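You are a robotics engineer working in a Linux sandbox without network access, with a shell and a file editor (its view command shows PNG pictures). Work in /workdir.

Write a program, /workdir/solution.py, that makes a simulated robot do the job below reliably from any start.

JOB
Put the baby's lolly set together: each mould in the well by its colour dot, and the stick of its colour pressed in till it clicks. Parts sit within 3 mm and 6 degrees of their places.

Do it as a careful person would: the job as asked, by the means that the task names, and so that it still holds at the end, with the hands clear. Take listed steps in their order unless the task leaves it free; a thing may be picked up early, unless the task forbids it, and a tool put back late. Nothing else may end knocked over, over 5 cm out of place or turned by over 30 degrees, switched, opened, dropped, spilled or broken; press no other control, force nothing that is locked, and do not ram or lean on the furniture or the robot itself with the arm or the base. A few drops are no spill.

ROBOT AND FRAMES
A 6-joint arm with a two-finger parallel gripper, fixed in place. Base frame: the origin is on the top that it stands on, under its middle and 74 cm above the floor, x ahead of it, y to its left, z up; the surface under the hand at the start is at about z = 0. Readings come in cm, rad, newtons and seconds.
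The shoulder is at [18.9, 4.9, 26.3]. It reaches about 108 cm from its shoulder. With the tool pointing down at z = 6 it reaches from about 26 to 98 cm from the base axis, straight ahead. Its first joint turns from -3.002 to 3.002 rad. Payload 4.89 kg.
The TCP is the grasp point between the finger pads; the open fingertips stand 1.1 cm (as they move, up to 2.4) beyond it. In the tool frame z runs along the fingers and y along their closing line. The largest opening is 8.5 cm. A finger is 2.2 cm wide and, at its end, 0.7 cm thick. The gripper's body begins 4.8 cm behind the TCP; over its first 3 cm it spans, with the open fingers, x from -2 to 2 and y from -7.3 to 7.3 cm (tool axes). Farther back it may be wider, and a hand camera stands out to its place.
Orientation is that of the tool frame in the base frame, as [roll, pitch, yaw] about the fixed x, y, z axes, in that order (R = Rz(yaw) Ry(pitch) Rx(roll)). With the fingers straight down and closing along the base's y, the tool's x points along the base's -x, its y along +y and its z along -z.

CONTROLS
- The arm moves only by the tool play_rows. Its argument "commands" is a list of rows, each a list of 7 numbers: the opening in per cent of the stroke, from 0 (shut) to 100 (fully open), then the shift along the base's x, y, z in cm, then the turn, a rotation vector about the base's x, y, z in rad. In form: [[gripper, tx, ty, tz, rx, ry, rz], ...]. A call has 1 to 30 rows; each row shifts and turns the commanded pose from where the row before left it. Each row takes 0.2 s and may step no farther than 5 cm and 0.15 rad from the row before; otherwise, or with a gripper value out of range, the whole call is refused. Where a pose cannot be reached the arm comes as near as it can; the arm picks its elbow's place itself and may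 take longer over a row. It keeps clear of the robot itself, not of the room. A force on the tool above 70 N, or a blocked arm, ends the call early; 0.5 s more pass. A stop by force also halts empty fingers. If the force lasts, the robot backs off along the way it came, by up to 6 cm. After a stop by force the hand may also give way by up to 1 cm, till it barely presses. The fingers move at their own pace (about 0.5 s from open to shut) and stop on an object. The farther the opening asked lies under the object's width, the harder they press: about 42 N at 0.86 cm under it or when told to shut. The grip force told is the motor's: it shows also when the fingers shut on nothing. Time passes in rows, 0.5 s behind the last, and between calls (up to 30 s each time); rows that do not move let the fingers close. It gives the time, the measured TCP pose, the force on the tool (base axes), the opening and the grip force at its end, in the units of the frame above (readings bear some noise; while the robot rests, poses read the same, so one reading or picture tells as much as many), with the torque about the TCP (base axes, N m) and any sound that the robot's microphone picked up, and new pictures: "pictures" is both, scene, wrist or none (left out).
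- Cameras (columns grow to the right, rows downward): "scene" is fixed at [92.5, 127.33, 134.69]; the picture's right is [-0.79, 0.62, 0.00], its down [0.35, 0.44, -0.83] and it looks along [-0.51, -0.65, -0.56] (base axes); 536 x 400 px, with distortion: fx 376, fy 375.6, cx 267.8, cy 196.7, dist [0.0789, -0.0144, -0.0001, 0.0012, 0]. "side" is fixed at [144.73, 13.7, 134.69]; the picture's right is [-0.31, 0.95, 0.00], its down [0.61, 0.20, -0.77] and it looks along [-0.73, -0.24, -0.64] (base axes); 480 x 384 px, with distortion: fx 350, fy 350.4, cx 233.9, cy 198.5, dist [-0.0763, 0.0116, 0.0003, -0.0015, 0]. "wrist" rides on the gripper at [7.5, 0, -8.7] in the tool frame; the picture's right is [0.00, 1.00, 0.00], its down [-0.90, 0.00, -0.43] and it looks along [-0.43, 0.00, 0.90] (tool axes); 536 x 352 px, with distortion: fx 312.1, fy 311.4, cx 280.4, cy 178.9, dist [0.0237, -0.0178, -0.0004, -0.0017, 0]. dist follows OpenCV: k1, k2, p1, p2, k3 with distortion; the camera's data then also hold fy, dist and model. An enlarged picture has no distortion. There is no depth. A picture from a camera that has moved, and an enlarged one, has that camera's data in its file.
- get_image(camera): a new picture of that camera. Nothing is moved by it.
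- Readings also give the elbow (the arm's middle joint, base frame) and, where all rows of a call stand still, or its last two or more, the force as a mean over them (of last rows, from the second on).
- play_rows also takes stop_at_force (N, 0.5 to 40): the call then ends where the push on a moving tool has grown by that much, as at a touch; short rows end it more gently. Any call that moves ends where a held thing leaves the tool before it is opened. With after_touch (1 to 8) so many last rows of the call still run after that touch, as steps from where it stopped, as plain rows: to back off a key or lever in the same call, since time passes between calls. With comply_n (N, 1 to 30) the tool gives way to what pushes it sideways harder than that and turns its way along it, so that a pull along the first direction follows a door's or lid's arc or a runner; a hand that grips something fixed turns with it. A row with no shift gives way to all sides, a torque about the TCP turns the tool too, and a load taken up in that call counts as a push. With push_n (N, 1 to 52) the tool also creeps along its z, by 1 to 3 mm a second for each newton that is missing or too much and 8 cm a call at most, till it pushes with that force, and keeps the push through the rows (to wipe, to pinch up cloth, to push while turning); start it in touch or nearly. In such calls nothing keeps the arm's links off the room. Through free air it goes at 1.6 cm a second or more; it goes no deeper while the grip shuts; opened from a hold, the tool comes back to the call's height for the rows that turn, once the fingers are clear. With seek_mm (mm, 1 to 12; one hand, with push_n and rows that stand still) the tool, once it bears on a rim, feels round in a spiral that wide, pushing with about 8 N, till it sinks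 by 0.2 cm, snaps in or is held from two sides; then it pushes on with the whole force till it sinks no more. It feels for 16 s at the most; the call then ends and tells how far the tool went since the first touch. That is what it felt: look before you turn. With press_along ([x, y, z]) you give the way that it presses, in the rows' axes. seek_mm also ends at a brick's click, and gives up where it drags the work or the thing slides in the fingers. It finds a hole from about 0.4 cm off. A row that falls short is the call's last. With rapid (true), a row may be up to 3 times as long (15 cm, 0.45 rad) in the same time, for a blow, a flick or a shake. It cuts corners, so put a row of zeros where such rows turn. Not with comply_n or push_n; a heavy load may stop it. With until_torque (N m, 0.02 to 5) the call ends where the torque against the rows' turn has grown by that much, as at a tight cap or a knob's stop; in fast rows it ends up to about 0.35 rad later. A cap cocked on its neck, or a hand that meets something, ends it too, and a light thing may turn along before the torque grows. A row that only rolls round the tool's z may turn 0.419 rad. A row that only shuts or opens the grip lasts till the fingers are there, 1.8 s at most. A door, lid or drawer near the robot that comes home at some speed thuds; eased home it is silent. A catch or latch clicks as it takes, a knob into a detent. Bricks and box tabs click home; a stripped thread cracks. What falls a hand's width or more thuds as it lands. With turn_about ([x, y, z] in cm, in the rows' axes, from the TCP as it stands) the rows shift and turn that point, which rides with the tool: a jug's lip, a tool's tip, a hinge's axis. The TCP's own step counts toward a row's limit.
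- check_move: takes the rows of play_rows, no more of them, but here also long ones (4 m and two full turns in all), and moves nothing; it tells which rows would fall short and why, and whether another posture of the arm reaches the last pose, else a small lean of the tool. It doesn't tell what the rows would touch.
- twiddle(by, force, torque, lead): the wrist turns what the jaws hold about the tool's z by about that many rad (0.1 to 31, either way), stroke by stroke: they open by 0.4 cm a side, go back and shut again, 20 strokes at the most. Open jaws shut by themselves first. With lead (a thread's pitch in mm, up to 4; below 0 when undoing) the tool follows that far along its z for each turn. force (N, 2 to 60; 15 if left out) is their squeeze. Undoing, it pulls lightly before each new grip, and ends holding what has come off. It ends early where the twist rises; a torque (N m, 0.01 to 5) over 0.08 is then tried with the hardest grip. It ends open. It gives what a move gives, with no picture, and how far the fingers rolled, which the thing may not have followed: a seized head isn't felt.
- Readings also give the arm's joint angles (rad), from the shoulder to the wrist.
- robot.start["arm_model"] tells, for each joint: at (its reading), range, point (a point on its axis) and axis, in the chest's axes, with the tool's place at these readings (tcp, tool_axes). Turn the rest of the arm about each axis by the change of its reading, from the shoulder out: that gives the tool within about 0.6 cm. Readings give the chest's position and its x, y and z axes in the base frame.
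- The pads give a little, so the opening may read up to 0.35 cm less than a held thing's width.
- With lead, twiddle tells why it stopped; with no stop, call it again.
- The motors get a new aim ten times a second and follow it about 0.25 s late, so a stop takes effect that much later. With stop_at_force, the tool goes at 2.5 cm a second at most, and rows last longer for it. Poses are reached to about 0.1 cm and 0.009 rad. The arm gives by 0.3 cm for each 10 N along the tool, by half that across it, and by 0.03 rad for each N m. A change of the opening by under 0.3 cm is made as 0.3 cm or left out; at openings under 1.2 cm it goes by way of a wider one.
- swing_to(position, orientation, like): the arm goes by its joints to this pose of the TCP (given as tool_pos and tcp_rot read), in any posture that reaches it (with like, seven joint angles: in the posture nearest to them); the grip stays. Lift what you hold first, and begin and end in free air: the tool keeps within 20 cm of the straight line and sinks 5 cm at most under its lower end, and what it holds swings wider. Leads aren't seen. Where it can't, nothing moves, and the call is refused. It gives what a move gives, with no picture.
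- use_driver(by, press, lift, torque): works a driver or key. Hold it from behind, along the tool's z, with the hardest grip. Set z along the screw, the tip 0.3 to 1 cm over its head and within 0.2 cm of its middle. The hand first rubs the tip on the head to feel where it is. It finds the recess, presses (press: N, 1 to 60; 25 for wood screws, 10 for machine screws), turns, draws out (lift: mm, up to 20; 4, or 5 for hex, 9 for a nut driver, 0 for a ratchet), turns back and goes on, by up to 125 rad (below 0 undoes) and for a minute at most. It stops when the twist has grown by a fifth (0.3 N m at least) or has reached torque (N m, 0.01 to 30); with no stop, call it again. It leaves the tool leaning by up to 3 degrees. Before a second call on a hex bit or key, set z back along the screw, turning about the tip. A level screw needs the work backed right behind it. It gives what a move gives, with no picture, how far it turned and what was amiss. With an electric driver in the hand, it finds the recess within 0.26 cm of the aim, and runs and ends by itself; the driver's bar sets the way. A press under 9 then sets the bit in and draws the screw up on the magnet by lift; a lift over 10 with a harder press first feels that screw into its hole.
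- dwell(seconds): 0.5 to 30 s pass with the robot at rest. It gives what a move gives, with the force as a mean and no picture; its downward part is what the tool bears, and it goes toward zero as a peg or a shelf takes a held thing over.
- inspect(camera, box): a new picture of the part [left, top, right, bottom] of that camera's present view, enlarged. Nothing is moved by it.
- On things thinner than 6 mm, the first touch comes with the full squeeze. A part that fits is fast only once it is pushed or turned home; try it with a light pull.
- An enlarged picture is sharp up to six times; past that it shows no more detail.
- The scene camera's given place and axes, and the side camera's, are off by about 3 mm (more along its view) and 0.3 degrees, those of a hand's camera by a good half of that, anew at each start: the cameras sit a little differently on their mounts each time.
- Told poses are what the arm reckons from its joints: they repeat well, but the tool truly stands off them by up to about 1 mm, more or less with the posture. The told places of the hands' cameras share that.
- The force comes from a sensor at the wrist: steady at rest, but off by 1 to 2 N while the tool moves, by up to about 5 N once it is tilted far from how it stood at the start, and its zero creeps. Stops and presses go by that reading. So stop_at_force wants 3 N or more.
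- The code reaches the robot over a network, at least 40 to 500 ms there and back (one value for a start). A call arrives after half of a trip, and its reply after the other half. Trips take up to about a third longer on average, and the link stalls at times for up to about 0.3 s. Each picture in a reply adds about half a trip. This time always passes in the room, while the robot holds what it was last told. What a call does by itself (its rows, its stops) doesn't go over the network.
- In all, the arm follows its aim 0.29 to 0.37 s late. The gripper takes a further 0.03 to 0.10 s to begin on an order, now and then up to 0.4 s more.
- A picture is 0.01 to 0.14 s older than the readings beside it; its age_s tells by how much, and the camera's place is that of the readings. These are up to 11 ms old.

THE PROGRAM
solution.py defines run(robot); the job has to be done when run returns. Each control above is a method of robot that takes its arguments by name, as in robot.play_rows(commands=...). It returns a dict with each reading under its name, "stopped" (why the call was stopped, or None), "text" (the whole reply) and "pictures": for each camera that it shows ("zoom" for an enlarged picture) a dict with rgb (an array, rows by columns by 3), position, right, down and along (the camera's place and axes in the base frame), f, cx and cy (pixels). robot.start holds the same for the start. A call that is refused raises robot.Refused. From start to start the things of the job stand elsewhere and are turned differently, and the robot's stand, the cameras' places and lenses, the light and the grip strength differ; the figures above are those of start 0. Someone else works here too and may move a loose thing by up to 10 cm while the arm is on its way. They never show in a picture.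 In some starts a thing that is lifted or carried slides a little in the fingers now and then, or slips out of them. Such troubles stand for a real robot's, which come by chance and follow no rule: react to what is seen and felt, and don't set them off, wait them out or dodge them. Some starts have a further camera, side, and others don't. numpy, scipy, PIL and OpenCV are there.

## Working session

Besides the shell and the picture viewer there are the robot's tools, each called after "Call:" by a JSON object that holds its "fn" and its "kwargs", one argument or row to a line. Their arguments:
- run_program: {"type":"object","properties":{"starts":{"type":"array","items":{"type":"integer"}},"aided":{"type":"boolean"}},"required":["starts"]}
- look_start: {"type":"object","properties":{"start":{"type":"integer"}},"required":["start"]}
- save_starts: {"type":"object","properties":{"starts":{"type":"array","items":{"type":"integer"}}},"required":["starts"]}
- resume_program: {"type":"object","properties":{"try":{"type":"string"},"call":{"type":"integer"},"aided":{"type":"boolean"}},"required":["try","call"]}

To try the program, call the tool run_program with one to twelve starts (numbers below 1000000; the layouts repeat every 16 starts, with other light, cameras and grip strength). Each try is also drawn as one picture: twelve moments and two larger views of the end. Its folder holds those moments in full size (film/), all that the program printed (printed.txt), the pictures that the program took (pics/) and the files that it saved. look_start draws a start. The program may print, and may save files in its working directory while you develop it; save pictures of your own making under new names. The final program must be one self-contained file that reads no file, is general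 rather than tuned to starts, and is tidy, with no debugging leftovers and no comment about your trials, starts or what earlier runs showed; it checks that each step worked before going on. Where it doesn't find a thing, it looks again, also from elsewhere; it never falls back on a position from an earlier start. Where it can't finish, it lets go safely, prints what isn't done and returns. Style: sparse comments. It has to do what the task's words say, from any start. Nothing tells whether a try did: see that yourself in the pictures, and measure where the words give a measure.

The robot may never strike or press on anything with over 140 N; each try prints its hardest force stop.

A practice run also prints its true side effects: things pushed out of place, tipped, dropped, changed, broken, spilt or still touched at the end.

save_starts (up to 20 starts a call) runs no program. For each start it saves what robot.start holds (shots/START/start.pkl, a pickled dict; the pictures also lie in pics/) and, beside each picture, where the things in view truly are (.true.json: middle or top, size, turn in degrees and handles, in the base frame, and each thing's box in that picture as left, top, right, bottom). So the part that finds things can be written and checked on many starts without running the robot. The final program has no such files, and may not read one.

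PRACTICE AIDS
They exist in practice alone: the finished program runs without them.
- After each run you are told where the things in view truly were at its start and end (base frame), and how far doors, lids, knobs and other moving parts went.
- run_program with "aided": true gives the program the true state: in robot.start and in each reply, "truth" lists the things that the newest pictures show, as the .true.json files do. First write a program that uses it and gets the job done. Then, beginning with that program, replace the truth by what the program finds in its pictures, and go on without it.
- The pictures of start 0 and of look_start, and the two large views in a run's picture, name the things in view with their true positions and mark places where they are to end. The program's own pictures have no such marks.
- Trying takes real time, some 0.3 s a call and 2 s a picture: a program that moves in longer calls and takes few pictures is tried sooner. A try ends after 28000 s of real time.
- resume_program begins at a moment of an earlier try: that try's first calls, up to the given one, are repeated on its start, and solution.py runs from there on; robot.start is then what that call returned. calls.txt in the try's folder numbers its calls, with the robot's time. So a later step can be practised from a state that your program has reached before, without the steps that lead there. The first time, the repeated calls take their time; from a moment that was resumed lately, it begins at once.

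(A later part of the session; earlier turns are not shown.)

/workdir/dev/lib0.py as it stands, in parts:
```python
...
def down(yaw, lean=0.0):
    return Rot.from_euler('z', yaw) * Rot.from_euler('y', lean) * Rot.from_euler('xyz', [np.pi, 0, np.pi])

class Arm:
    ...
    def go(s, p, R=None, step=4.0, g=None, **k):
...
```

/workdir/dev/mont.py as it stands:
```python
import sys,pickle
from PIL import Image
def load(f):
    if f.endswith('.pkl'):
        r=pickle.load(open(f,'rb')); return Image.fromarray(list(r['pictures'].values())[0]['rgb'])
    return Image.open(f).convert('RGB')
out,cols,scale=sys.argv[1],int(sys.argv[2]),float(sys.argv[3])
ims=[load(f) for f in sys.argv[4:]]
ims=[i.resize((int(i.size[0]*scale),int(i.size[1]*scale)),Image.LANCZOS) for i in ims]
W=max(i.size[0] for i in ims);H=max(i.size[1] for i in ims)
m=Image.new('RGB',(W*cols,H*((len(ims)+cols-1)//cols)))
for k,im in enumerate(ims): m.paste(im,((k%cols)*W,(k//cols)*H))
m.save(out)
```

```bash
cd /workdir/runs/004_start0; grep -E '^(\[|yaw)' printed.txt | sed 's/would fall short: //; s/the arm would meet the robot.s body/BODY/; s/no clear posture reaches the last pose from here/NOPOST/' | cut -c1-200 | head -70; python3 ../../dev/mont.py /tmp/a.png 3 1 plate_scene.pkl plate_side.pkl fing_wrist45.pkl fing_scene100.pkl fing_scene45.pkl fing_scene14.pkl fing_side100.pkl fing_side45.pkl fing_side14.pkl
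```

```text
yaw 0
[ 18.2 -16.2   8. ] row 1, 2 (row 1: BODY; short by 1.3 cm and 0.0 rad; another posture of the arm reaches the last pose)
[ 18. -11.   8.] row 1, 2 (row 1: BODY; short by 5.2 cm and 0.0 rad; NOPOST; it does with the tool turned by [0.0, 0.262, 0.0] rad about the base axes)
[20.9 -8.1  8. ] row 1, 2 (row 1: BODY; short by 4.3 cm and 0.0 rad; NOPOST; it does with the tool turned by [-0.192, 0.192, 0.0] rad about the base axes)
[ 22.9 -13.2   8. ] row 2 (row 2: BODY; short by 8.2 cm and 0.0 rad; another posture of the arm reaches the last pose)
[ 14.3 -37.5   8. ] every row is in reach
[ 88.7 -24.5   6. ] every row is in reach
[ 87.3 -34.7   6. ] every row is in reach
yaw 0.5
[ 18.2 -16.2   8. ] row 2 (row 2: BODY; short by 8.8 cm and 0.0 rad; NOPOST)
[ 18. -11.   8.] row 1, 2 (row 1: BODY; short by 5.2 cm and 0.105 rad; NOPOST)
[20.9 -8.1  8. ] row 1, 2 (row 1: BODY; short by 4.4 cm and 0.087 rad; NOPOST; it does with the tool turned by [-0.122, 0.227, 0.0] rad about the base axes)
[ 22.9 -13.2   8. ] row 2 (row 2: BODY; short by 8.0 cm and 0.0 rad; another posture of the arm reaches the last pose)
[ 14.3 -37.5   8. ] every row is in reach
[ 88.7 -24.5   6. ] every row is in reach
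[ 87.3 -34.7   6. ] every row is in reach
yaw -0.5
[ 18.2 -16.2   8. ] row 1, 2 (row 1: BODY; short by 0.9 cm and 0.017 rad; NOPOST)
[ 18. -11.   8.] row 1, 2 (row 1: BODY; short by 4.3 cm and 0.087 rad; NOPOST)
[20.9 -8.1  8. ] row 1, 2 (row 1: BODY; short by 2.8 cm and 0.052 rad; NOPOST; it does with the tool turned by [-0.07, 0.244, 0.0] rad about the base axes)
[ 22.9 -13.2   8. ] row 2 (row 2: BODY; short by 8.2 cm and 0.0 rad; another posture of the arm reaches the last pose)
[ 14.3 -37.5   8. ] every row is in reach
[ 88.7 -24.5   6. ] every row is in reach
[ 87.3 -34.7   6. ] every row is in reach
yaw -1.57
[ 18.2 -16.2   8. ] row 1, 2 (row 1: BODY; short by 1.1 cm and 0.0 rad; NOPOST)
[ 18. -11.   8.] row 1, 2 (row 1: BODY; short by 5.1 cm and 0.0 rad; NOPOST)
[20.9 -8.1  8. ] row 1, 2 (row 1: BODY; short by 4.1 cm and 0.0 rad; NOPOST; it does with the tool turned by [0.0, 0.524, 0.0] rad about the base axes)
[ 22.9 -13.2   8. ] row 2 (row 2: BODY; short by 13.4 cm and 0.0 rad; another posture of the arm reaches the last pose)
[ 14.3 -37.5   8. ] every row is in reach
[ 88.7 -24.5   6. ] every row is in reach
[ 87.3 -34.7   6. ] every row is in reach
yaw 3.141592653589793
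[ 18.2 -16.2   8. ] row 1, 2 (row 1: BODY; short by 1.3 cm and 0.035 rad; another posture of the arm reaches the last pose)
[ 18. -11.   8.] row 1, 2 (row 1: BODY; short by 5.2 cm and 0.122 rad; NOPOST; it does with the tool turned by [0.262, 0.0, 0.0] rad about the base axes)
[20.9 -8.1  8. ] row 1, 2 (row 1: BODY; short by 4.4 cm and 0.122 rad; NOPOST; it does with the tool turned by [0.262, 0.0, 0.0] rad about the base axes)
[ 22.9 -13.2   8. ] row 2 (row 2: BODY; short by 8.2 cm and 0.0 rad; another posture of the arm reaches the last pose)
[ 14.3 -37.5   8. ] every row is in reach
[ 88.7 -24.5   6. ] every row is in reach
[ 87.3 -34.7   6. ] every row is in reach
yaw 3.641592653589793
[ 18.2 -16.2   8. ] row 2 (row 2: BODY; short by 8.9 cm and 0.0 rad; NOPOST)
[ 18. -11.   8.] row 1, 2 (row 1: BODY; short by 5.1 cm and 0.035 rad; NOPOST)
[20.9 -8.1  8. ] row 1, 2 (row 1: BODY; short by 4.4 cm and 0.035 rad; NOPOST; it does with the tool turned by [0.227, 0.122, 0.0] rad about the base axes)
[ 22.9 -13.2   8. ] row 2 (row 2: BODY; short by 8.2 cm and 0.0 rad; another posture of the arm reaches the last pose)
[ 14.3 -37.5   8. ] every row is in reach
[ 88.7 -24.5   6. ] every row is in reach
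[ 87.3 -34.7   6. ] every row is in reach
yaw 2.641592653589793
[ 18.2 -16.2   8. ] row 1, 2 (row 1: BODY; short by 0.9 cm and 0.052 rad; NOPOST)
[ 18. -11.   8.] row 1, 2 (row 1: BODY; short by 4.7 cm and 0.209 rad; NOPOST)
[20.9 -8.1  8. ] row 1, 2 (row 1: BODY; short by 3.2 cm and 0.157 rad; NOPOST; it does with the tool turned by [-0.07, 0.244, 0.0] rad about the base axes)
[ 22.9 -13.2   8. ] row 2 (row 2: BODY; short by 8.2 cm and 0.0 rad; another posture of the arm reaches the last pose)
[ 14.3 -37.5   8. ] every row is in reach
[ 88.7 -24.5   6. ] row 1, 2 (row 1: joint 6 at its end (1 is at the shoulder); short by 4.5 cm and 0.122 rad; NOPOST; it does with the tool turned by [-0.244, -0.07, 0.0] rad about the base axes)
[ 87.3 -34.7   6. ] every row is in reach
yaw 1.4
[ 18.2 -16.2   8. ] row 2 (row 2: BODY; short by 8.9 cm and 0.0 rad; NOPOST)
[ 18. -11.   8.] row 1, 2 (row 1: BODY; short by 2.9 cm and 0.0 rad; NOPOST)
[20.9 -8.1  8. ] row 1, 2 (row 1: BODY; short by 2.1 cm and 0.0 rad; NOPOST; it does with the tool turned by [-0.157, 0.209, 0.0] rad about the base axes)
[ 22.9 -13.2   8. ] row 2 (row 2: BODY; short by 8.2 cm and 0.0 rad; another posture of the arm reaches the last pose)
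[ 14.3 -37.5   8. ] row 1, 2 (row 1: joint 6 at its end (1 is at the shoulder); short by 1.8 cm and 0.0 rad; another posture of the arm reaches the last pose)
[ 88.7 -24.5   6. ] every row is in reach
[ 87.3 -34.7   6. ] every row is in reach
```

View /tmp/a.png

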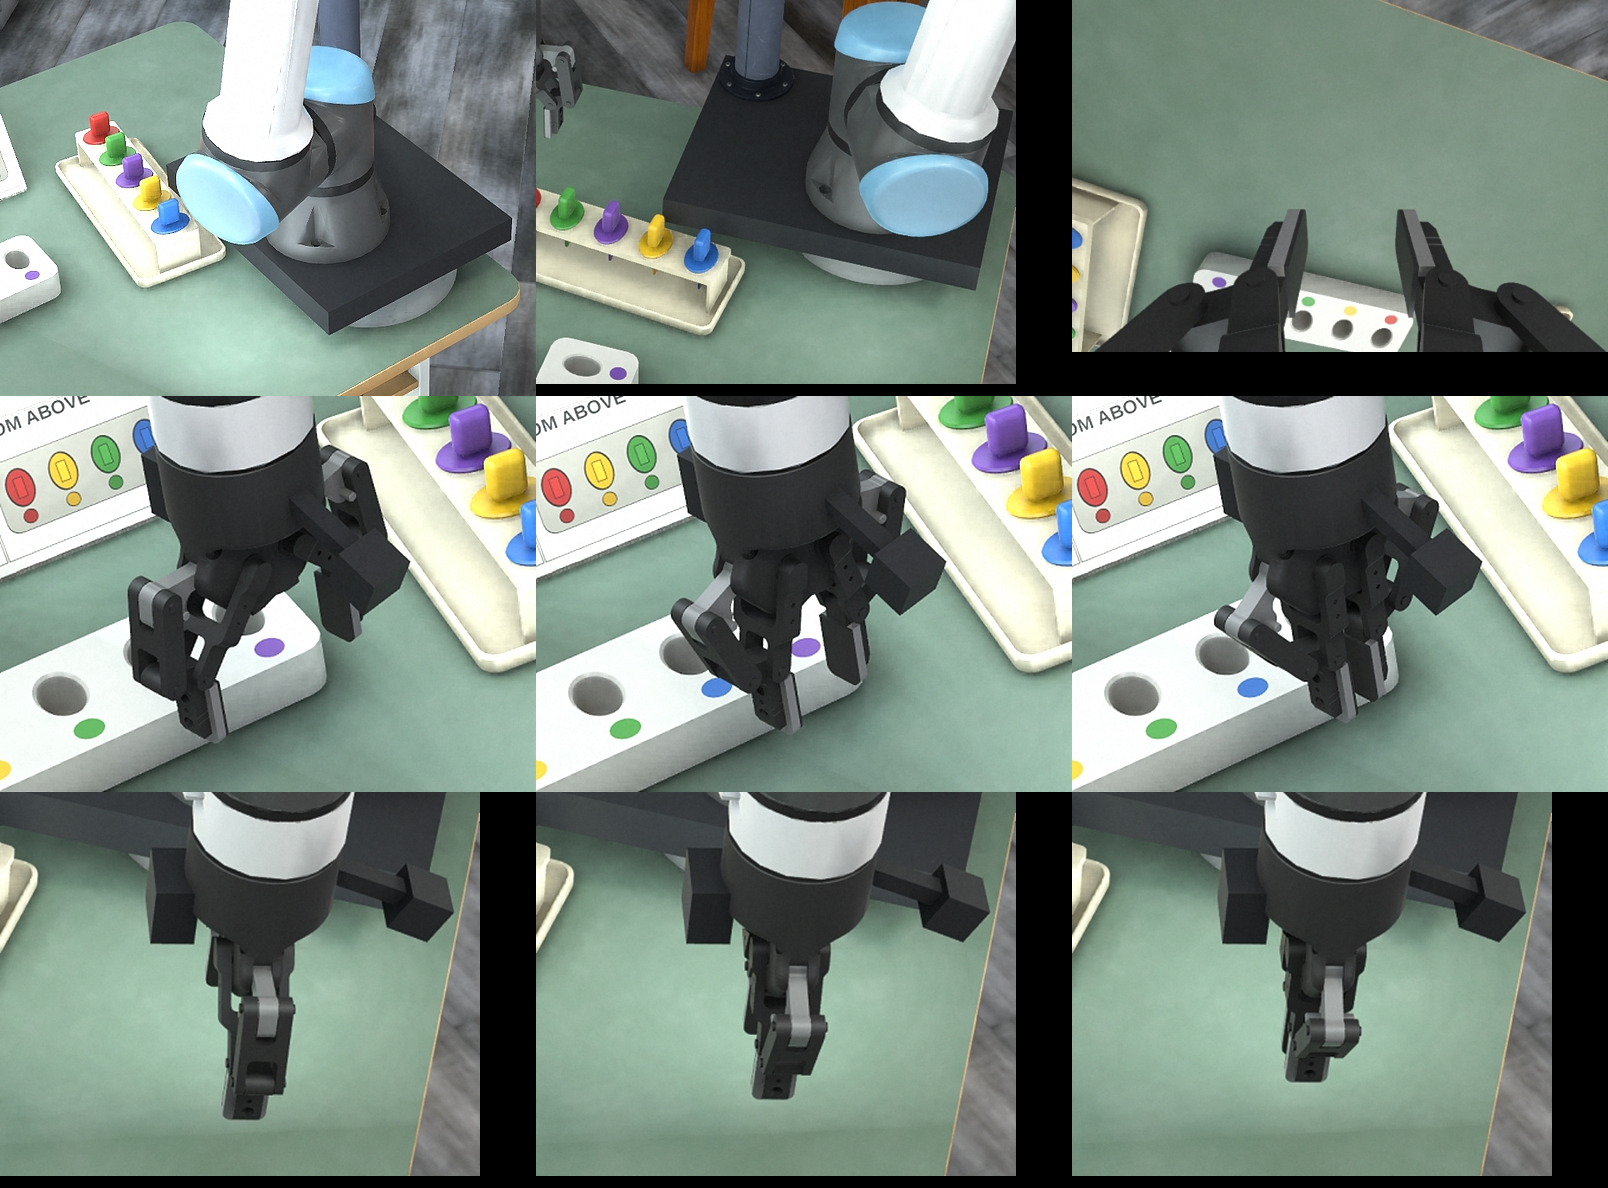

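```bash
cd /workdir; cat > dev/geo.py <<'EOF'
import numpy as np, cv2, pickle
def load(f): 
    r=pickle.load(open(f,'rb')); p=r['pictures']; return p.get('zoom') or p.get('wrist') or list(p.values())[0]
def KD(p): return np.array([[p['f'],0,p['cx']],[0,p.get('fy',p['f']),p['cy']],[0,0,1.]]), np.array(p.get('dist',np.zeros(5)),float)
def M(p): return np.array([p['right'],p['down'],p['along']])
def proj(p,P):
    K,D=KD(p); c=(np.asarray(P,float).reshape(-1,3)-p['position'])@M(p).T
    return cv2.projectPoints(c,np.zeros(3),np.zeros(3),K,D)[0].reshape(-1,2)
def back(p,uv,z):
    K,D=KD(p); n=cv2.undistortPoints(np.asarray(uv,float).reshape(-1,1,2),K,D).reshape(-1,2)
    d=np.c_[n,np.ones(len(n))]@M(p); return p['position']+d*((z-p['position'][2])/d[:,2])[:,None]
def ortho(p,z,x0,x1,y0,y1,res=0.02):
    X,Y=np.meshgrid(np.arange(x0,x1,res),np.arange(y0,y1,res),indexing='ij')
    uv=proj(p,np.c_[X.ravel(),Y.ravel(),np.full(X.size,z)]).astype(np.float32)
    return cv2.remap(p['rgb'],uv[:,0].reshape(X.shape),uv[:,1].reshape(X.shape),cv2.INTER_LINEAR)
EOF
python3 - <<'EOF'
import sys; sys.path.insert(0,'/workdir/dev')
from geo import *
for f in ['stand','standz','leafz1','leafz2']:
    p=load(f'/workdir/runs/003_start0/{f}.pkl')
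    o=ortho(p,3.6,30,63,-30,-17)
    hsv=cv2.cvtColor(o,cv2.COLOR_RGB2HSV); g=o.mean(2)
    white=np.percentile(g[g>0],85)
    print(f)
    for name,m in (('dot',(hsv[...,1]>90)),('well',(g<white*.88)&(hsv[...,1]<40)&(g>0))):
        cs,_=cv2.findContours(m.astype(np.uint8),cv2.RETR_LIST,cv2.CHAIN_APPROX_NONE)
        for c in cs:
            if 3000<cv2.contourArea(c)<40000:
                (u,v),(a,b),t=cv2.fitEllipse(c)
                print(' ',name,round(30+v*.02,2),round(-30+u*.02,2),round(a*.02,2),round(b*.02,2),round(t))
    if f=='stand': cv2.imwrite('/tmp/a.png',o.transpose(1,0,2)[...,::-1])
EOF
cat dev/lib0.py > solution.py; cat >> solution.py <<'EOF'

def run(robot):
    a = Arm(robot)
    a.go([40, -22, 30], down(0))
    cases = [(18.2, -16.2, -96), (18.0, -11, -42), (22.0, -14.7, -42), (20.9, -8.1, -52), (24.3, -12.3, -52), (22.9, -13.2, -102), (17.8, -16.3, -90), (17.6, -21.6, -96)]
    for side in (0, 1):
      for x, y, yd in cases:
        yaw = np.radians(yd + 90) - side * np.pi
        a.go([40, -22, 24], down(-1.2)) if abs(a.R.as_euler('xyz')[2]) < 0 else None
        if side and x == 18.2: a.go([40, -22, 24], down(-1.5))
        a.go([36, -16, 24], down(yaw))
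        out = []
        for lean in (0, 10, 20, 30, 40, 50, -20, -30, -40):
            R = down(yaw, np.radians(lean) * (-1 if side else 1))
            w = (R * a.R.inv()).as_rotvec()
            d = np.array([x, y, 16]) - a.p
            r = robot.check_move(commands=[[28, 0, 0, 0, *map(float, w)], [28, *map(float, d), 0, 0, 0], [28, 0, 0, -7.8, 0, 0, 0]])
            t = r['text']
            out.append('%d:%s' % (lean, 'ok' if 'every row' in t else t[t.find('(row'):t.find(' and ')].replace("the arm would meet the robot's body; short by", 'B').replace('(row ', 'r')))
        print('CASE', side, x, y, yd, ' | '.join(out))
EOF
```

```text
stand
  dot 58.2 -20.52 1.65 1.68 84
  dot 52.48 -20.5 1.69 1.69 46
  dot 46.74 -20.48 1.57 1.59 71
  dot 41.01 -20.45 1.7 1.71 14
  well 58.15 -24.38 3.05 4.18 90
  well 52.45 -24.34 3.01 4.16 90
  well 41.87 -27.31 1.34 2.04 64
  well 41.02 -20.45 1.83 1.83 165
standz
  dot 52.49 -20.48 1.71 1.72 77
  dot 46.75 -20.46 1.66 1.67 79
  dot 41.16 -20.43 1.39 1.82 90
  well 46.74 -24.32 3.0 4.24 91
leafz1
  dot 46.6 -20.48 1.65 1.66 31
  dot 40.84 -20.46 1.72 1.73 58
  dot 35.06 -20.44 1.67 1.69 46
  well 46.61 -24.36 3.0 4.25 91
  well 40.89 -24.34 2.94 4.27 91
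  well 35.19 -24.26 2.74 4.13 87
  well 42.21 -23.87 10.19 25.36 2
leafz2
  dot 58.15 -20.52 1.69 1.71 134
  dot 52.38 -20.5 1.73 1.73 147
  dot 46.61 -20.47 1.65 1.66 46
  well 58.13 -24.38 3.0 4.26 90
  well 52.37 -24.36 3.01 4.26 90
  well 46.62 -24.35 2.98 4.26 91
```

Call:
{"fn": "run_program", "kwargs": {
  "starts": [0],
  "aided": true
}}

```text
start 0: the program ran to its end; ended at 72 s after 162 calls; force stops 0; side effects: none; picture: runs/005_start0/film.png
truly, at the start (base frame, cm): lolly stand middle [46.7, -23.5, 1.8], turned 180.0 degrees; red lolly mould middle [83.2, -29.0, 3.5], turned -170.0 degrees; yellow lolly mould middle [70.8, -22.1, 3.5], turned -170.0 degrees; green lolly mould middle [81.6, -20.1, 3.5], turned -170.0 degrees; blue lolly mould middle [72.4, -30.9, 3.5], turned -170.0 degrees; purple lolly mould middle [77.0, -25.5, 3.5], turned -170.0 degrees; red lolly stick middle [15.8, -37.7, 5.1], turned -96.0 degrees; yellow lolly stick middle [17.6, -21.6, 5.1], turned -96.0 degrees; green lolly stick middle [16.4, -32.3, 5.1], turned -96.0 degrees; blue lolly stick middle [18.2, -16.2, 5.1], turned -96.0 degrees; purple lolly stick middle [17.0, -27.0, 5.1], turned -96.0 degrees; leaflet middle [46.9, -50.1, 13.3], turned 179.0 degrees; cream stick tray middle [17.0, -27.0, 2.8], turned 174.0 degrees
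truly, at the end (base frame, cm): lolly stand middle [46.7, -23.5, 1.8], turned 180.0 degrees; red lolly mould middle [83.2, -29.0, 3.5], turned -170.0 degrees; yellow lolly mould middle [70.8, -22.1, 3.5], turned -170.0 degrees; green lolly mould middle [81.6, -20.1, 3.5], turned -170.0 degrees; blue lolly mould middle [72.4, -30.9, 3.5], turned -170.0 degrees; purple lolly mould middle [77.0, -25.5, 3.5], turned -170.0 degrees; red lolly stick middle [15.8, -37.7, 5.1], turned -96.0 degrees; yellow lolly stick middle [17.6, -21.6, 5.1], turned -96.0 degrees; green lolly stick middle [16.4, -32.3, 5.1], turned -96.0 degrees; blue lolly stick middle [18.2, -16.2, 5.1], turned -96.0 degrees; purple lolly stick middle [17.0, -27.0, 5.1], turned -96.0 degrees; cream stick tray middle [17.0, -27.0, 2.8], turned 174.0 degrees; leaflet middle [46.9, -50.1, 13.3], turned 179.0 degrees
01] [-3.136, -0.001, 1.642] [-0.9, 0.0, -0.4] None [-0.909, -0.124, 0.0, 2.236, 2.108, 1.573, 0.59]
go [ 36 -16  24] -> [35.96, -16.0, 24.03] [3.14, -0.005, -0.103] [0.0, -0.5, -0.4] None [-0.899, -0.325, 0.0, 2.382, 2.063, 1.569, 2.346]
CASE 1 18.2 -16.2 -96 0:r2: B 1.1 cm | 10:r3: B 6.0 cm | 20:r3: B 1.3 cm | 30:ok | 40:ok | 50:ok | -20:r2: B 9.1 cm | -30:r2: B 12.2 cm | -40:r2: B 18.6 cm
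go [ 36 -16  24] -> [36.02, -16.01, 23.99] [3.141, 0.003, 0.836] [-0.5, -0.4, -0.6] None [-0.892, -0.318, 0.0, 2.379, 2.063, 1.574, 1.415]
CASE 1 18.0 -11 -42 0:r2: B 3.9 cm | 10:r2: B 4.3 cm | 20:r2: B 4.3 cm | 30:r2: B 3.7 cm | 40:r2: B 2.7 cm | 50:r2: B 1.3 cm | -20:r2: B 8.3 cm | -30:r2: B 9.7 cm | -40:r2: B 10.6 cm
go [ 36 -16  24] -> [36.01, -16.02, 24.0] [3.141, 0.003, 0.834] [-0.4, -0.6, -0.6] None [-0.892, -0.318, 0.0, 2.379, 2.063, 1.574, 1.415]
CASE 1 22.0 -14.7 -42 0:r3: B 7.7 cm | 10:r2: B 0.6 cm | 20:r2: B 0.6 cm | 30:r3: B 7.9 cm | 40:r3: B 6.6 cm | 50:ok | -20:r3: B 4.4 cm | -30:r3: B 1.3 cm | -40:r3: B 0.4 cm
go [ 36 -16  24] -> [36.03, -16.02, 23.99] [-3.141, -0.002, 0.667] [-0.4, -0.3, 0.2] None [-0.897, -0.318, 0.0, 2.379, 2.061, 1.569, 1.578]
CASE 1 20.9 -8.1 -52 0:r2: B 4.3 cm | 10:r2: B 2.2 cm | 20:r2: B 0.9 cm | 30:r3: B 6.3 cm | 40:r3: B 1.5 cm | 50:ok | -20:r2: B 9.0 cm | -30:r2: B 10.6 cm | -40:r2: B 11.6 cm
go [ 36 -16  24] -> [36.02, -16.02, 23.99] [3.141, -0.003, 0.669] [-0.1, -0.4, 0.1] None [-0.897, -0.318, 0.0, 2.381, 2.061, 1.567, 1.576]
CASE 1 24.3 -12.3 -52 0:r3: B 7.4 cm | 10:r3: B 6.3 cm | 20:r3: B 4.3 cm | 30:ok | 40:ok | 50:ok | -20:r2: B 2.9 cm | -30:r2: B 4.7 cm | -40:r2: B 6.1 cm
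go [ 36 -16  24] -> [36.02, -16.03, 24.03] [-3.14, 0.003, -0.216] [-0.1, -0.2, -0.4] None [-0.894, -0.316, 0.0, 2.375, 2.056, 1.573, 2.464]
CASE 1 22.9 -13.2 -102 0:r3: B 7.8 cm | 10:r3: B 3.4 cm | 20:ok | 30:ok | 40:ok | 50:ok | -20:r2: B 7.3 cm | -30:r2: B 12.0 cm | -40:r1: B 0.0 cm
go [ 36 -16  24] -> [35.96, -16.0, 24.02] [-3.14, 0.004, 0.003] [-0.5, 0.2, -0.3] None [-0.894, -0.318, 0.0, 2.377, 2.056, 1.573, 2.244]
CASE 1 17.8 -16.3 -90 0:r2: B 1.4 cm | 10:r3: B 7.1 cm | 20:r3: B 3.5 cm | 30:ok | 40:ok | 50:ok | -20:r2: B 9.8 cm | -30:r2: B 12.7 cm | -40:r2: B 15.2 cm
go [ 36 -16  24] -> [36.03, -16.02, 23.93] [3.14, -0.001, -0.105] [-0.3, -0.4, 0.0] None [-0.894, -0.318, 0.0, 2.382, 2.066, 1.571, 2.353]
CASE 1 17.6 -21.6 -96 0:r3: B 5.1 cm | 10:r3: B 0.5 cm | 20:ok | 30:ok | 40:ok | 50:ok | -20:r2: B 5.9 cm | -30:r2: B 11.5 cm | -40:r2: B 20.3 cm
```

```bash
cd /workdir; grep CASE runs/005_start0/printed.txt | head -8; python3 -c "
import pickle
s=pickle.load(open('shots/1/start.pkl','rb')); print(s['arm_model'])"
```

```text
CASE 0 18.2 -16.2 -96 0:r2: B 1.1 cm | 10:r3: B 6.1 cm | 20:r3: B 1.5 cm | 30:ok | 40:ok | 50:ok | -20:r2: B 9.3 cm | -30:r2: B 12.3 cm | -40:r2: B 18.9 cm
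CASE 0 18.0 -11 -42 0:r2: B 4.1 cm | 10:r2: B 4.3 cm | 20:r2: B 4.3 cm | 30:r2: B 3.7 cm | 40:r2: B 2.7 cm | 50:r2: B 1.3 cm | -20:r2: B 8.4 cm | -30:r2: B 9.8 cm | -40:r2: B 10.6 cm
CASE 0 22.0 -14.7 -42 0:r3: B 7.8 cm | 10:r2: B 0.6 cm | 20:r2: B 0.8 cm | 30:r2: B 0.4 cm | 40:r3: B 6.8 cm | 50:ok | -20:r3: B 4.5 cm | -30:r3: B 1.5 cm | -40:r3: B 0.4 cm
CASE 0 20.9 -8.1 -52 0:r2: B 4.3 cm | 10:r2: B 2.2 cm | 20:r2: B 0.9 cm | 30:r3: B 6.5 cm | 40:r3: B 1.6 cm | 50:ok | -20:r2: B 9.1 cm | -30:r2: B 10.6 cm | -40:r2: B 11.7 cm
CASE 0 24.3 -12.3 -52 0:r3: B 7.4 cm | 10:r3: B 6.5 cm | 20:r3: B 4.4 cm | 30:ok | 40:ok | 50:ok | -20:r2: B 2.9 cm | -30:r2: B 4.7 cm | -40:r2: B 6.1 cm
CASE 0 22.9 -13.2 -102 0:r3: B 7.8 cm | 10:r3: B 3.3 cm | 20:ok | 30:ok | 40:ok | 50:ok | -20:r2: B 7.3 cm | -30:r2: B 12.0 cm | -40:r1: B 0.0 cm
CASE 0 17.8 -16.3 -90 0:r2: B 1.4 cm | 10:r3: B 7.0 cm | 20:r3: B 3.4 cm | 30:ok | 40:ok | 50:ok | -20:r2: B 9.7 cm | -30:r2: B 12.6 cm | -40:r2: B 15.1 cm
CASE 0 17.6 -21.6 -96 0:r3: B 5.1 cm | 10:r3: B 0.4 cm | 20:ok | 30:ok | 40:ok | 50:ok | -20:r2: B 5.6 cm | -30:r2: B 11.3 cm | -40:r2: B 20.3 cm
{'at': [0.48607, 0.13474, 0.0, 1.75057, 1.88478, 1.57027, 0.48625], 'range': [[-2.96706, 2.96706], [-1.65806, 1.95477], [0.0, 0.0], [0.03491, 2.86234], [-1.15192, 4.76475], [-2.96706, 2.96706], [-3.05433, 3.05433]], 'point': [[6.0, 0.0, 0.0], [-0.45, 12.2, 0.0], [-0.45, 12.2, 0.0], [10.72, 3.29, 42.12], [43.68, 20.7, 29.99], [37.75, 31.93, 29.99], [46.58, 36.6, 19.99]], 'axis': [[0.0, 0.0, 1.0], [-0.4671, 0.8842, 0.0], [0.0, 0.0, 0.0], [-0.4671, 0.8842, 0.0], [0.4671, -0.8842, 0.0], [-0.8842, -0.4671, 0.0005], [-0.0007, 0.0002, -1.0]], 'slides': [False, False, False, False, False, False, False], 'tcp': [46.58, 36.6, 5.78], 'tool_axes': [[-1.0, 0.0002, 0.0007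], [0.0002, 1.0, 0.0002], [-0.0007, 0.0002, -1.0]]}
```

```bash
cd /workdir; cat > dev/lib1.py <<'EOF'
import numpy as np, pickle, cv2
from scipy.spatial.transform import Rotation as Rot

def down(yaw, lean=0.0):
    return Rot.from_euler('z', yaw) * Rot.from_euler('y', lean) * Rot.from_euler('xyz', [np.pi, 0, np.pi])
def wrap(a): return (a + np.pi) % (2 * np.pi) - np.pi

class Arm:
    def __init__(s, robot):
        s.r = robot; s.last = robot.start; s.g = 100.0 * s.last['grip_width'] / 8.5; s.g = min(s.g, 100)
        m = s.R.as_matrix()
        s.yaw = np.arctan2(-m[0, 1], m[1, 1]); s.lean = 0
        j = s.last['joint angles']; y0 = j[0] - j[6]; s.yaw = y0 + wrap(s.yaw - y0)
    @property
    def p(s): return np.array(s.last['tool_pos'], float)
    @property
    def R(s): return Rot.from_euler('xyz', s.last['tcp_rot'])
    def rows(s, rows, **k):
        s.last = s.r.play_rows(commands=[[float(v) for v in r] for r in rows], **k)
        return s.last
    def plan(s, wps, step=4.0):
        rows = []; p, R, y, l = s.p, s.R, s.yaw, s.lean
        for q, y2, l2 in wps:
            q = np.array(q, float)
            n = int(max(1, np.ceil(np.linalg.norm(q - p) / step), np.ceil(np.hypot(y2 - y, l2 - l) / 0.13)))
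            for i in range(1, n + 1):
                R2 = down(y + (y2 - y) * i / n, l + (l2 - l) * i / n)
                rows.append([s.g, *map(float, (q - p) / n), *map(float, (R2 * R.inv()).as_rotvec())]); R = R2
            p, y, l = q, y2, l2
        return rows
    def go(s, p, yaw=None, lean=None, step=4.0, **k):
        yaw = s.yaw if yaw is None else yaw; lean = s.lean if lean is None else lean
        rows = s.plan([(p, yaw, lean)], step)
        for i in range(0, len(rows), 30): s.rows(rows[i:i + 30], **k)
        s.yaw, s.lean = yaw, lean
        s.log('go %s' % np.round(p, 2))
        return s.last
    def log(s, t):
        L = s.last
        extra = [l for l in L['text'].split('\n') if l.split(':')[0] not in ('time', 'tool_pos', 'tcp_rot', 'contact_force', 'moment', 'grip_width', 'grasp_force', 'joint angles', 'elbow', 'chest position', 'chest axes') and not l.startswith('joints allow')]
        print('%.1f' % L['time'], t, '->', np.round(s.p, 2), 'dR', np.round((s.R * down(s.yaw, s.lean).inv()).as_rotvec(), 3), 'F', L['contact_force'], 'M', L['moment'], 'w', L['grip_width'], L['grasp_force'], 'j7', L['joint angles'][6], L['stopped'] or '', extra or '')
    def grip(s, w, n=3):
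        s.g = float(np.clip(w / 8.5 * 100, 0, 100)); s.rows([[s.g, 0, 0, 0, 0, 0, 0]] * n); s.log('grip %.2f' % w)
    def save(s, name, rep):
        rep = dict(rep); rep['arm'] = {k: v for k, v in s.last.items() if k not in ('pictures', 'truth')}
        pickle.dump(rep, open(name + '.pkl', 'wb'))
        return rep
    def shot(s, name, cam='wrist'):
        return s.save(name, s.r.get_image(camera=cam))
    def zoom(s, name, box, cam='wrist'):
        return s.save(name, s.r.inspect(camera=cam, box=[int(b) for b in box]))
    def zz(s, name, cam, P, h):
        pic = s.pics[cam]; d = np.array(P, float) - pic['position']
        c = np.array([pic['cx'] + pic['f'] * (d @ pic['right']) / (d @ pic['along']), pic['cy'] + pic['f'] * (d @ pic['down']) / (d @ pic['along'])])
        return s.zoom(name, [c[0] - h, c[1] - h * .75, c[0] + h, c[1] + h * .75], cam)

def truth(rep):
    return {x['name']: x for x in rep['truth']}
EOF
cat dev/lib1.py > solution.py; cat >> solution.py <<'EOF'

def run(robot):
    a = Arm(robot); a.pics = robot.start['pictures']
    T = truth(robot.start)
    st = T['lolly stand']; sy = np.radians(st['yaw']); ex = np.array([np.cos(sy), np.sin(sy), 0]); ey = np.array([-ex[1], ex[0], 0])
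    a.go([40, -22, 33.5])
    def show(rep, n):
        t = truth(rep).get(n); print('   TRUTH', n, t and (t['centre'], t['yaw'], t['tilt'], t['foot_top_z']), truth(rep).get('lolly stand', {}).get('centre'))
    for i, c in enumerate(['red', 'yellow', 'green', 'blue', 'purple']):
        well = np.array(st['centre']) * [1, 1, 0] + ex * 5.72 * (i - 2) + ey * 0.87
        syaw = wrap(sy + np.pi / 2)
        n = c + ' lolly mould'; m = T[n]; p = np.array(m['centre']) * [1, 1, 0]
        yaw = wrap(np.radians(m['yaw']) + np.pi / 2)
        a.go(p + [0, 0, 17], yaw, 0); a.grip(5.0)
        a.go(p + [0, 0, 12]); a.shot(c + '_m0'); a.zoom(c + '_m0z', [160, 80, 400, 240])
        a.go(p + [0, 0, 6.7], step=1.5); a.shot(c + '_m1')
        a.grip(2.4); show(a.zoom(c + '_m2z', [150, 140, 410, 352]), n)
        a.go(p + [0, 0, 19], step=3); a.shot(c + '_m3'); show(a.zoom(c + '_m3z', [150, 140, 410, 352]), n)
        if i == 0: a.zz('m_scene', 'scene', a.p - [0, 0, 2], 25)
        a.go(well + [0, 0, 19], syaw)
        a.go(well + [0, 0, 11.5]); a.shot(c + '_m4'); show(a.zoom(c + '_m4z', [170, 110, 390, 352]), n)
        a.go(well + [0, 0, 5.8], step=.4, stop_at_force=4)
        show(a.shot(c + '_m5'), n)
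        if i == 1: a.zz('m_scene1', 'scene', a.p, 25)
        a.grip(3.6); a.go(well + [0, 0, 13], step=2); show(a.shot(c + '_m6'), n); a.zoom(c + '_m6z', [160, 80, 400, 240])
        a.go(well + [0, 0, 19])
        n = c + ' lolly stick'; m = T[n]; p = np.array(m['centre']) * [1, 1, 0]
        yaw = wrap(np.radians(m['yaw']) + np.pi / 2) - np.pi
        lean = -np.radians({'red': 0, 'green': 0, 'purple': 15, 'yellow': 25, 'blue': 32}[c])
        a.go(p * [0, 1, 0] + [33, 0, 19], yaw, lean); a.shot(c + '_s00'); a.grip(3.0)
        ax = a.R.as_matrix()[:, 2]
        g = p + [0, 0, 6.5 + 2.3 * np.cos(lean)] - ax * [1, 1, 0] * 1.2
        a.go(g - ax * 6); a.shot(c + '_s0'); a.zoom(c + '_s0z', [160, 80, 400, 240])
        a.go(g, step=1.5); a.shot(c + '_s1')
        a.grip(0.3); show(a.zoom(c + '_s2z', [150, 140, 410, 352]), n)
        g = a.p
        a.go(g + [0, 0, 6], step=1.5); a.shot(c + '_s3'); show(a.zoom(c + '_s3z', [150, 140, 410, 352]), n)
        a.go(p * [0, 1, 0] + [33, 0, 20])
        if i == 0: a.zz('s_scene', 'scene', a.p - [0, 0, 3], 25); a.zz('s_side', 'side', a.p - [0, 0, 3], 25)
        off = Rot.from_euler('z', syaw - yaw).apply((g - p) * [1, 1, 0])
        a.go(well + off + [0, 0, 20], syaw)
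        a.go(well + off + [0, 0, 16]); a.shot(c + '_s4'); show(a.zoom(c + '_s4z', [170, 110, 390, 352]), n)
        a.go(well + off + [0, 0, 9], step=.4, stop_at_force=4)
        show(a.zoom(c + '_s5z', [170, 110, 390, 352]), n)
        for k in range(12):
            a.go(a.p - [0, 0, 0.25])
            if a.last['contact_force'][2] > 40 or 'click' in a.last['text']: break
        show(a.zoom(c + '_s6z', [170, 110, 390, 352]), n)
        a.grip(2.5); a.go(a.p * [1, 1, 0] + [0, 0, 19], step=2); show(a.shot(c + '_s7'), n)
        a.go(a.p, None, 0)
    a.zz('end_scene', 'scene', st['centre'], 40)
EOF
```

```text
(no output)
```

Call:
{"fn": "run_program", "kwargs": {
  "starts": [0],
  "aided": true
}}

```text
start 0: the program ran to its end; ended at 386 s after 306 calls; force stops 0; side effects: none; picture: runs/006_start0/film.png
truly, at the start (base frame, cm): lolly stand middle [46.7, -23.5, 1.8], turned 180.0 degrees; red lolly mould middle [83.2, -29.0, 3.5], turned -170.0 degrees; yellow lolly mould middle [70.8, -22.1, 3.5], turned -170.0 degrees; green lolly mould middle [81.6, -20.1, 3.5], turned -170.0 degrees; blue lolly mould middle [72.4, -30.9, 3.5], turned -170.0 degrees; purple lolly mould middle [77.0, -25.5, 3.5], turned -170.0 degrees; red lolly stick middle [15.8, -37.7, 5.1], turned -96.0 degrees; yellow lolly stick middle [17.6, -21.6, 5.1], turned -96.0 degrees; green lolly stick middle [16.4, -32.3, 5.1], turned -96.0 degrees; blue lolly stick middle [18.2, -16.2, 5.1], turned -96.0 degrees; purple lolly stick middle [17.0, -27.0, 5.1], turned -96.0 degrees; leaflet middle [46.9, -50.1, 13.3], turned 179.0 degrees; cream stick tray middle [17.0, -27.0, 2.8], turned 174.0 degrees
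truly, at the end (base frame, cm): lolly stand middle [46.7, -23.5, 1.8], turned -180.0 degrees; red lolly mould middle [58.2, -24.4, 3.9], turned 180.0 degrees; yellow lolly mould middle [52.6, -24.3, 3.9], turned 179.0 degrees; green lolly mould middle [46.7, -24.4, 3.9], turned 180.0 degrees; blue lolly mould middle [40.9, -24.3, 3.9], turned 179.0 degrees; purple lolly mould middle [35.2, -24.3, 3.9], turned 180.0 degrees; red lolly stick middle [58.2, -24.4, 6.5], turned 0.0 degrees; yellow lolly stick middle [52.6, -24.4, 6.5], turned 0.0 degrees; green lolly stick middle [46.7, -24.4, 6.5], turned 0.0 degrees; blue lolly stick middle [40.9, -24.4, 6.5], turned 0.0 degrees; purple lolly stick middle [35.2, -24.4, 6.5], turned 0.0 degrees; cream stick tray middle [16.9, -26.9, 2.8], turned 174.0 degrees; leaflet middle [46.9, -50.1, 13.3], turned 179.0 degrees
rple lolly stick ([35.2, -24.5, 8.5], 0.0, 0, [4.4, 12.6]) [46.7, -23.5, 1.8]
365.1 go [ 35.21 -24.12  11.86] -> [ 35.25 -24.06  11.96] dR [-0.003  0.003  0.001] F [-1.9, -0.6, 0.7] M [0.08, 0.05, 0.02] w 1.21 32.1 j7 0.607  
366.3 go [ 35.25 -24.06  11.71] -> [ 35.21 -24.08  11.77] dR [ 0.002 -0.     0.   ] F [-1.7, 0.3, 3.9] M [-0.02, 0.05, 0.02] w 1.21 32.4 j7 0.604  
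367.4 go [ 35.21 -24.08  11.52] -> [ 35.2  -24.12  11.62] dR [ 0.004 -0.002  0.001] F [-0.8, 0.4, 5.2] M [-0.01, 0.04, 0.0] w 1.21 31.9 j7 0.602  
368.6 go [ 35.2  -24.12  11.37] -> [ 35.2  -24.1   11.23] dR [ 0.004 -0.002  0.001] F [-0.7, -0.1, 2.1] M [0.04, -0.06, 0.03] w 1.21 31.7 j7 0.6  
369.8 go [ 35.2  -24.1   10.98] -> [ 35.2  -24.07  10.92] dR [-0.009 -0.003  0.001] F [-0.1, 0.0, 0.6] M [0.05, 0.0, 0.01] w 1.21 31.7 j7 0.604  
370.9 go [ 35.2  -24.07  10.67] -> [ 35.21 -24.13  10.71] dR [ 0.004 -0.002 -0.003] F [-0.2, 0.1, -0.1] M [0.01, -0.01, 0.01] w 1.21 32.2 j7 0.604  
372.1 go [ 35.21 -24.13  10.46] -> [ 35.21 -24.12  10.54] dR [-0.    -0.    -0.004] F [-0.5, 0.1, 4.0] M [0.05, 0.02, 0.01] w 1.21 31.8 j7 0.607  
373.2 go [ 35.21 -24.12  10.29] -> [ 35.23 -24.14  10.47] dR [-0.004  0.001  0.005] F [-0.6, 0.1, 7.7] M [0.01, 0.06, 0.0] w 1.21 31.8 j7 0.6  
374.4 go [ 35.23 -24.14  10.22] -> [ 35.24 -24.08  10.14] dR [ 0.002  0.005 -0.001] F [-1.1, 0.3, 8.1] M [-0.05, 0.1, 0.0] w 1.21 31.2 j7 0.609  ['heard: snap']
375.8 go [ 35.24 -24.08   9.89] -> [ 35.21 -24.03  10.1 ] dR [-0.     0.001 -0.002] F [-1.8, 2.0, 12.5] M [0.15, 0.16, -0.01] w 1.21 32.4 j7 0.607  
377.0 go [ 35.21 -24.03   9.85] -> [ 35.2  -24.04  10.09] dR [-0.003 -0.002 -0.001] F [-2.2, 2.6, 20.7] M [0.14, 0.19, -0.01] w 1.21 32.0 j7 0.609  
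378.3 go [ 35.2  -24.04   9.84] -> [ 35.23 -24.11  10.09] dR [-0.     0.002 -0.002] F [-2.4, 3.5, 26.7] M [-0.08, 0.27, -0.03] w 1.21 31.7 j7 0.609  
   TRUTH purple lolly stick ([35.2, -24.4, 6.5], 0.0, 1, [2.3, 10.6]) [46.7, -23.5, 1.8]
381.2 grip 2.50 -> [ 35.23 -24.09  10.14] dR [-0.     0.003 -0.003] F [0.3, 0.6, 0.0] M [-0.07, 0.06, 0.0] w 2.49 0.0 j7 0.609  ['mean force: [0.42, 0.42, 0.11]']
383.2 go [ 35.23 -24.09  19.  ] -> [ 35.21 -24.11  18.  ] dR [ 0.005 -0.003  0.006] F [0.5, 0.3, -0.3] M [-0.04, 0.08, -0.03] w 2.49 0.0 j7 0.593  
   TRUTH purple lolly stick ([35.2, -24.4, 6.5], 0.0, 0, [2.4, 10.6]) [46.7, -23.5, 1.8]
385.2 go [ 35.21 -24.11  18.  ] -> [ 35.26 -24.11  18.05] dR [-0.005 -0.002 -0.002] F [-1.0, 0.0, 0.4] M [0.01, -0.14, -0.01] w 2.49 0.1 j7 0.524
```

```bash
cd /workdir/runs/006_start0; sed 's/dR \[[^]]*\]//; s/j7 [-0-9.]*//; s/M \[[^]]*\]//' printed.txt | head -56 | cut -c1-190; grep -n -E "heard" printed.txt | cut -c1-220; python3 ../../dev/mont.py /tmp/a.png 4 0.8 red_m0.pkl red_m2z.pkl red_m3z.pkl red_m4z.pkl m_scene.pkl m_scene1.pkl yellow_m6.pkl end_scene.pkl red_s0.pkl red_s2z.pkl red_s3z.pkl red_s4z.pkl s_scene.pkl s_side.pkl blue_s0.pkl blue_s4z.pkl
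```

```text
1.6 go [ 40.  -22.   33.5] -> [ 39.95 -21.9   33.51]  F [-0.3, 0.0, -0.2]  w 8.51 0.1   
5.0 go [ 83.2 -29.   17. ] -> [ 83.17 -28.99  16.89]  F [-0.9, 0.3, -0.3]  w 8.51 0.1   
6.7 grip 5.00 -> [ 83.17 -29.    16.91]  F [-1.0, 0.4, 0.2]  w 5.04 0.0   ['mean force: [-0.88, 0.42, -0.02]']
8.1 go [ 83.2 -29.   12. ] -> [ 83.18 -29.06  12.06]  F [-0.2, -0.3, 0.0]  w 5.04 0.1   
10.6 go [ 83.2 -29.    6.7] -> [ 83.23 -29.04   6.69]  F [-0.4, -0.1, 0.1]  w 5.04 0.0   
13.0 grip 2.40 -> [ 83.22 -29.03   6.7 ]  F [-0.5, -0.5, 0.1]  w 2.64 19.6   ['mean force: [-0.46, -0.19, 0.14]']
   TRUTH red lolly mould ([83.2, -29.0, 3.5], -170.0, 0, [0.4, 6.6]) [46.7, -23.5, 1.8]
15.3 go [ 83.2 -29.   19. ] -> [ 83.2  -28.97  18.98]  F [-0.3, 0.3, -0.2]  w 2.64 19.7   
   TRUTH red lolly mould ([83.2, -29.0, 15.8], -170.0, 1, [12.6, 18.9]) [46.7, -23.5, 1.8]
19.1 go [ 58.14 -24.37  19.  ] -> [ 58.13 -24.39  18.91]  F [0.0, -0.2, -0.2]  w 2.64 19.9   
20.5 go [ 58.14 -24.37  11.5 ] -> [ 58.13 -24.34  11.55]  F [-0.9, -0.2, -0.4]  w 2.64 19.2   
   TRUTH red lolly mould ([58.1, -24.3, 8.4], -180.0, 0, [5.3, 11.5]) [46.7, -23.5, 1.8]
25.0 go [ 58.14 -24.37   5.8 ] -> [ 58.19 -24.37   7.09]  F [-0.3, -0.2, 0.5]  w 2.64 20.1  stopped in row 14: the force on the tool changed by as much as was asked; the commanded pose now l
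   TRUTH red lolly mould ([58.2, -24.3, 3.9], -180.0, 0, [0.8, 7.0]) [46.7, -23.5, 1.8]
27.1 grip 3.60 -> [ 58.19 -24.36   7.09]  F [-0.6, -0.2, 0.3]  w 3.63 0.1   ['mean force: [-0.46, 0.04, 0.1]']
28.6 go [ 58.14 -24.37  13.  ] -> [ 58.12 -24.32  12.97]  F [-0.3, -0.3, -0.2]  w 3.63 0.0   
   TRUTH red lolly mould ([58.2, -24.3, 3.9], -180.0, 0, [0.8, 7.0]) [46.7, -23.5, 1.8]
30.8 go [ 58.14 -24.37  19.  ] -> [ 58.15 -24.33  19.03]  F [-0.3, -0.5, -0.3]  w 3.63 0.0   
34.3 go [ 33.  -37.7  19. ] -> [ 33.   -37.74  19.  ]  F [-0.2, 0.0, 0.2]  w 3.63 0.1   
36.7 grip 3.00 -> [ 33.03 -37.72  19.  ]  F [0.1, 0.2, 0.2]  w 3.04 0.2   ['mean force: [0.11, 0.02, 0.06]']
38.7 go [ 15.81 -37.62  14.8 ] -> [ 15.86 -37.69  14.81]  F [0.4, -0.1, 0.5]  w 3.04 0.1   
41.5 go [ 15.8  -37.69   8.8 ] -> [ 15.79 -37.68   8.81]  F [-0.3, 0.3, 0.1]  w 3.04 0.1   
43.7 grip 0.30 -> [ 15.79 -37.68   8.81]  F [-0.3, -0.2, 0.1]  w 1.21 32.3   ['mean force: [-0.41, -0.07, 0.31]']
   TRUTH red lolly stick ([15.7, -37.6, 5.1], -96.0, 0, [1.0, 9.2]) [46.7, -23.5, 1.8]
45.8 go [ 15.79 -37.68  14.81] -> [ 15.79 -37.65  14.77]  F [-0.6, -0.1, -0.9]  w 1.21 32.2   
   TRUTH red lolly stick ([15.8, -37.6, 11.1], -96.0, 0, [7.0, 15.2]) [46.7, -23.5, 1.8]
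48.6 go [ 33.  -37.7  20. ] -> [ 32.97 -37.69  20.07]  F [-0.7, -0.1, -0.1]  w 1.21 32.6   
52.9 go [ 58.12 -24.38  20.  ] -> [ 58.09 -24.47  19.95]  F [-0.3, -0.6, 0.0]  w 1.21 32.4   
54.0 go [ 58.12 -24.38  16.  ] -> [ 58.11 -24.37  16.  ]  F [-0.2, -0.2, 0.4]  w 1.21 32.4   
   TRUTH red lolly stick ([58.1, -24.4, 12.3], 0.0, 0, [8.2, 16.4]) [46.7, -23.5, 1.8]
58.1 go [ 58.12 -24.38   9.  ] -> [ 58.14 -24.41  12.13]  F [-0.1, 0.0, -0.3]  w 1.21 32.1  stopped in row 12: the force on the tool changed by as much as was asked; the commanded pose now l
   TRUTH red lolly stick ([58.1, -24.4, 8.4], 0.0, 0, [4.3, 12.6]) [46.7, -23.5, 1.8]
59.7 go [ 58.14 -24.41  11.88] -> [ 58.15 -24.38  11.95]  F [-0.3, 0.0, -0.2]  w 1.21 32.2   
61.0 go [ 58.15 -24.38  11.7 ] -> [ 58.15 -24.4   11.84]  F [-0.3, 0.1, 2.4]  w 1.21 32.5   
62.2 go [ 58.15 -24.4   11.59] -> [ 58.19 -24.37  11.66]  F [2.1, -0.1, 4.9]  w 1.21 32.2   
63.4 go [ 58.19 -24.37  11.41] -> [ 58.18 -24.35  11.35]  F [1.4, -0.7, 4.8]  w 1.21 32.9   
64.6 go [ 58.18 -24.35  11.1 ] -> [ 58.18 -24.38  11.16]  F [1.0, -1.0, 5.1]  w 1.21 32.7   
65.8 go [ 58.18 -24.38  10.91] -> [ 58.15 -24.37  10.94]  F [0.7, -0.7, 5.1]  w 1.21 32.4   
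66.9 go [ 58.15 -24.37  10.69] -> [ 58.19 -24.39  10.62]  F [-0.6, 0.7, 5.4]  w 1.21 32.4   
68.1 go [ 58.19 -24.39  10.37] -> [ 58.17 -24.37  10.5 ]  F [0.3, 0.0, 7.0]  w 1.21 31.8   
69.3 go [ 58.17 -24.37  10.25] -> [ 58.16 -24.38  10.19]  F [-0.4, 0.1, 7.5]  w 1.21 32.0   ['heard: snap']
70.5 go [ 58.16 -24.38   9.94] -> [ 58.17 -24.39  10.18]  F [0.8, 1.8, 12.4]  w 1.21 32.3   
71.7 go [ 58.17 -24.39   9.93] -> [ 58.21 -24.4   10.17]  F [-0.5, 1.5, 17.3]  w 1.21 32.4   
72.9 go [ 58.21 -24.4    9.92] -> [ 58.28 -24.43  10.15]  F [-1.7, 1.8, 23.9]  w 1.21 32.1   
   TRUTH red lolly stick ([58.2, -24.4, 6.5], 0.0, 0, [2.3, 10.6]) [46.7, -23.5, 1.8]
75.9 grip 2.50 -> [ 58.31 -24.44  10.2 ]  F [-0.3, -0.2, 0.4]  w 2.49 0.1   ['mean force: [-0.08, -0.17, 0.49]']
77.8 go [ 58.31 -24.44  19.  ] -> [ 58.09 -24.36  18.01]  F [-0.5, -0.2, -0.2]  w 2.49 0.1   
   TRUTH red lolly stick ([58.2, -24.4, 6.5], 0.0, 0, [2.4, 10.6]) [46.7, -23.5, 1.8]
79.4 go [ 58.09 -24.36  18.01] -> [ 58.12 -24.39  18.03]  F [-0.5, -0.2, 0.1]  w 2.49 0.1   
81.2 go [ 70.8 -22.1  17. ] -> [ 70.78 -22.09  16.92]  F [-0.3, -0.5, 0.4]  w 2.49 0.1   
82.9 grip 5.00 -> [ 70.78 -22.11  16.93]  F [-0.8, -0.4, 0.3]  w 4.99 0.1   ['mean force: [-0.81, -0.61, 0.18]']
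84.3 go [ 70.8 -22.1  12. ] -> [ 70.81 -22.1   12.  ]  F [-0.3, -0.4, 0.7]  w 4.99 0.1   
86.9 go [ 70.8 -22.1   6.7] -> [ 70.81 -22.12   6.79]  F [-0.3, -0.3, 0.7]  w 4.99 0.0   
89.4 grip 2.40 -> [ 70.79 -22.1    6.75]  F [0.1, -0.4, 0.7]  w 2.64 20.2   ['mean force: [0.01, -0.38, 0.62]']
   TRUTH yellow lolly mould ([70.8, -22.1, 3.5], -170.0, 0, [0.4, 6.6]) [46.7, -23.5, 1.8]
91.7 go [ 70.8 -22.1  19. ] -> [ 70.78 -22.08  18.98]  F [0.2, 0.2, -0.4]  w 2.64 20.4   
41:69.3 go [ 58.17 -24.37  10.25] -> [ 58.16 -24.38  10.19] dR [ 0.005 -0.001  0.   ] F [-0.4, 0.1, 7.5] M [0.09, 0.0, -0.01] w 1.21 32.0 j7 0.897  ['heard: snap']
89:144.5 go [ 52.61 -23.84  10.1 ] -> [ 52.61 -23.89  10.07] dR [0.002 0.001 0.001] F [-1.0, 0.0, 6.8] M [0.0, 0.11, -0.02] w 1.21 31.2 j7 0.958  ['heard: snap']
137:222.1 go [ 46.82 -24.49  10.21] -> [ 46.78 -24.46  10.16] dR [ 0.006 -0.002  0.   ] F [-1.9, 0.8, 6.2] M [0.08, 0.01, 0.01] w 1.21 32.0 j7 0.742  ['heard: snap']
185:297.1 go [ 40.99 -23.65   9.97] -> [ 41.03 -23.65  10.02] dR [-0.     0.003 -0.007] F [1.1, 0.5, 9.5] M [0.09, 0.08, -0.06] w 1.21 31.1 j7 0.824  ['heard: snap']
233:374.4 go [ 35.23 -24.14  10.22] -> [ 35.24 -24.08  10.14] dR [ 0.002  0.005 -0.001] F [-1.1, 0.3, 8.1] M [-0.05, 0.1, 0.0] w 1.21 31.2 j7 0.609  ['heard: snap']
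```

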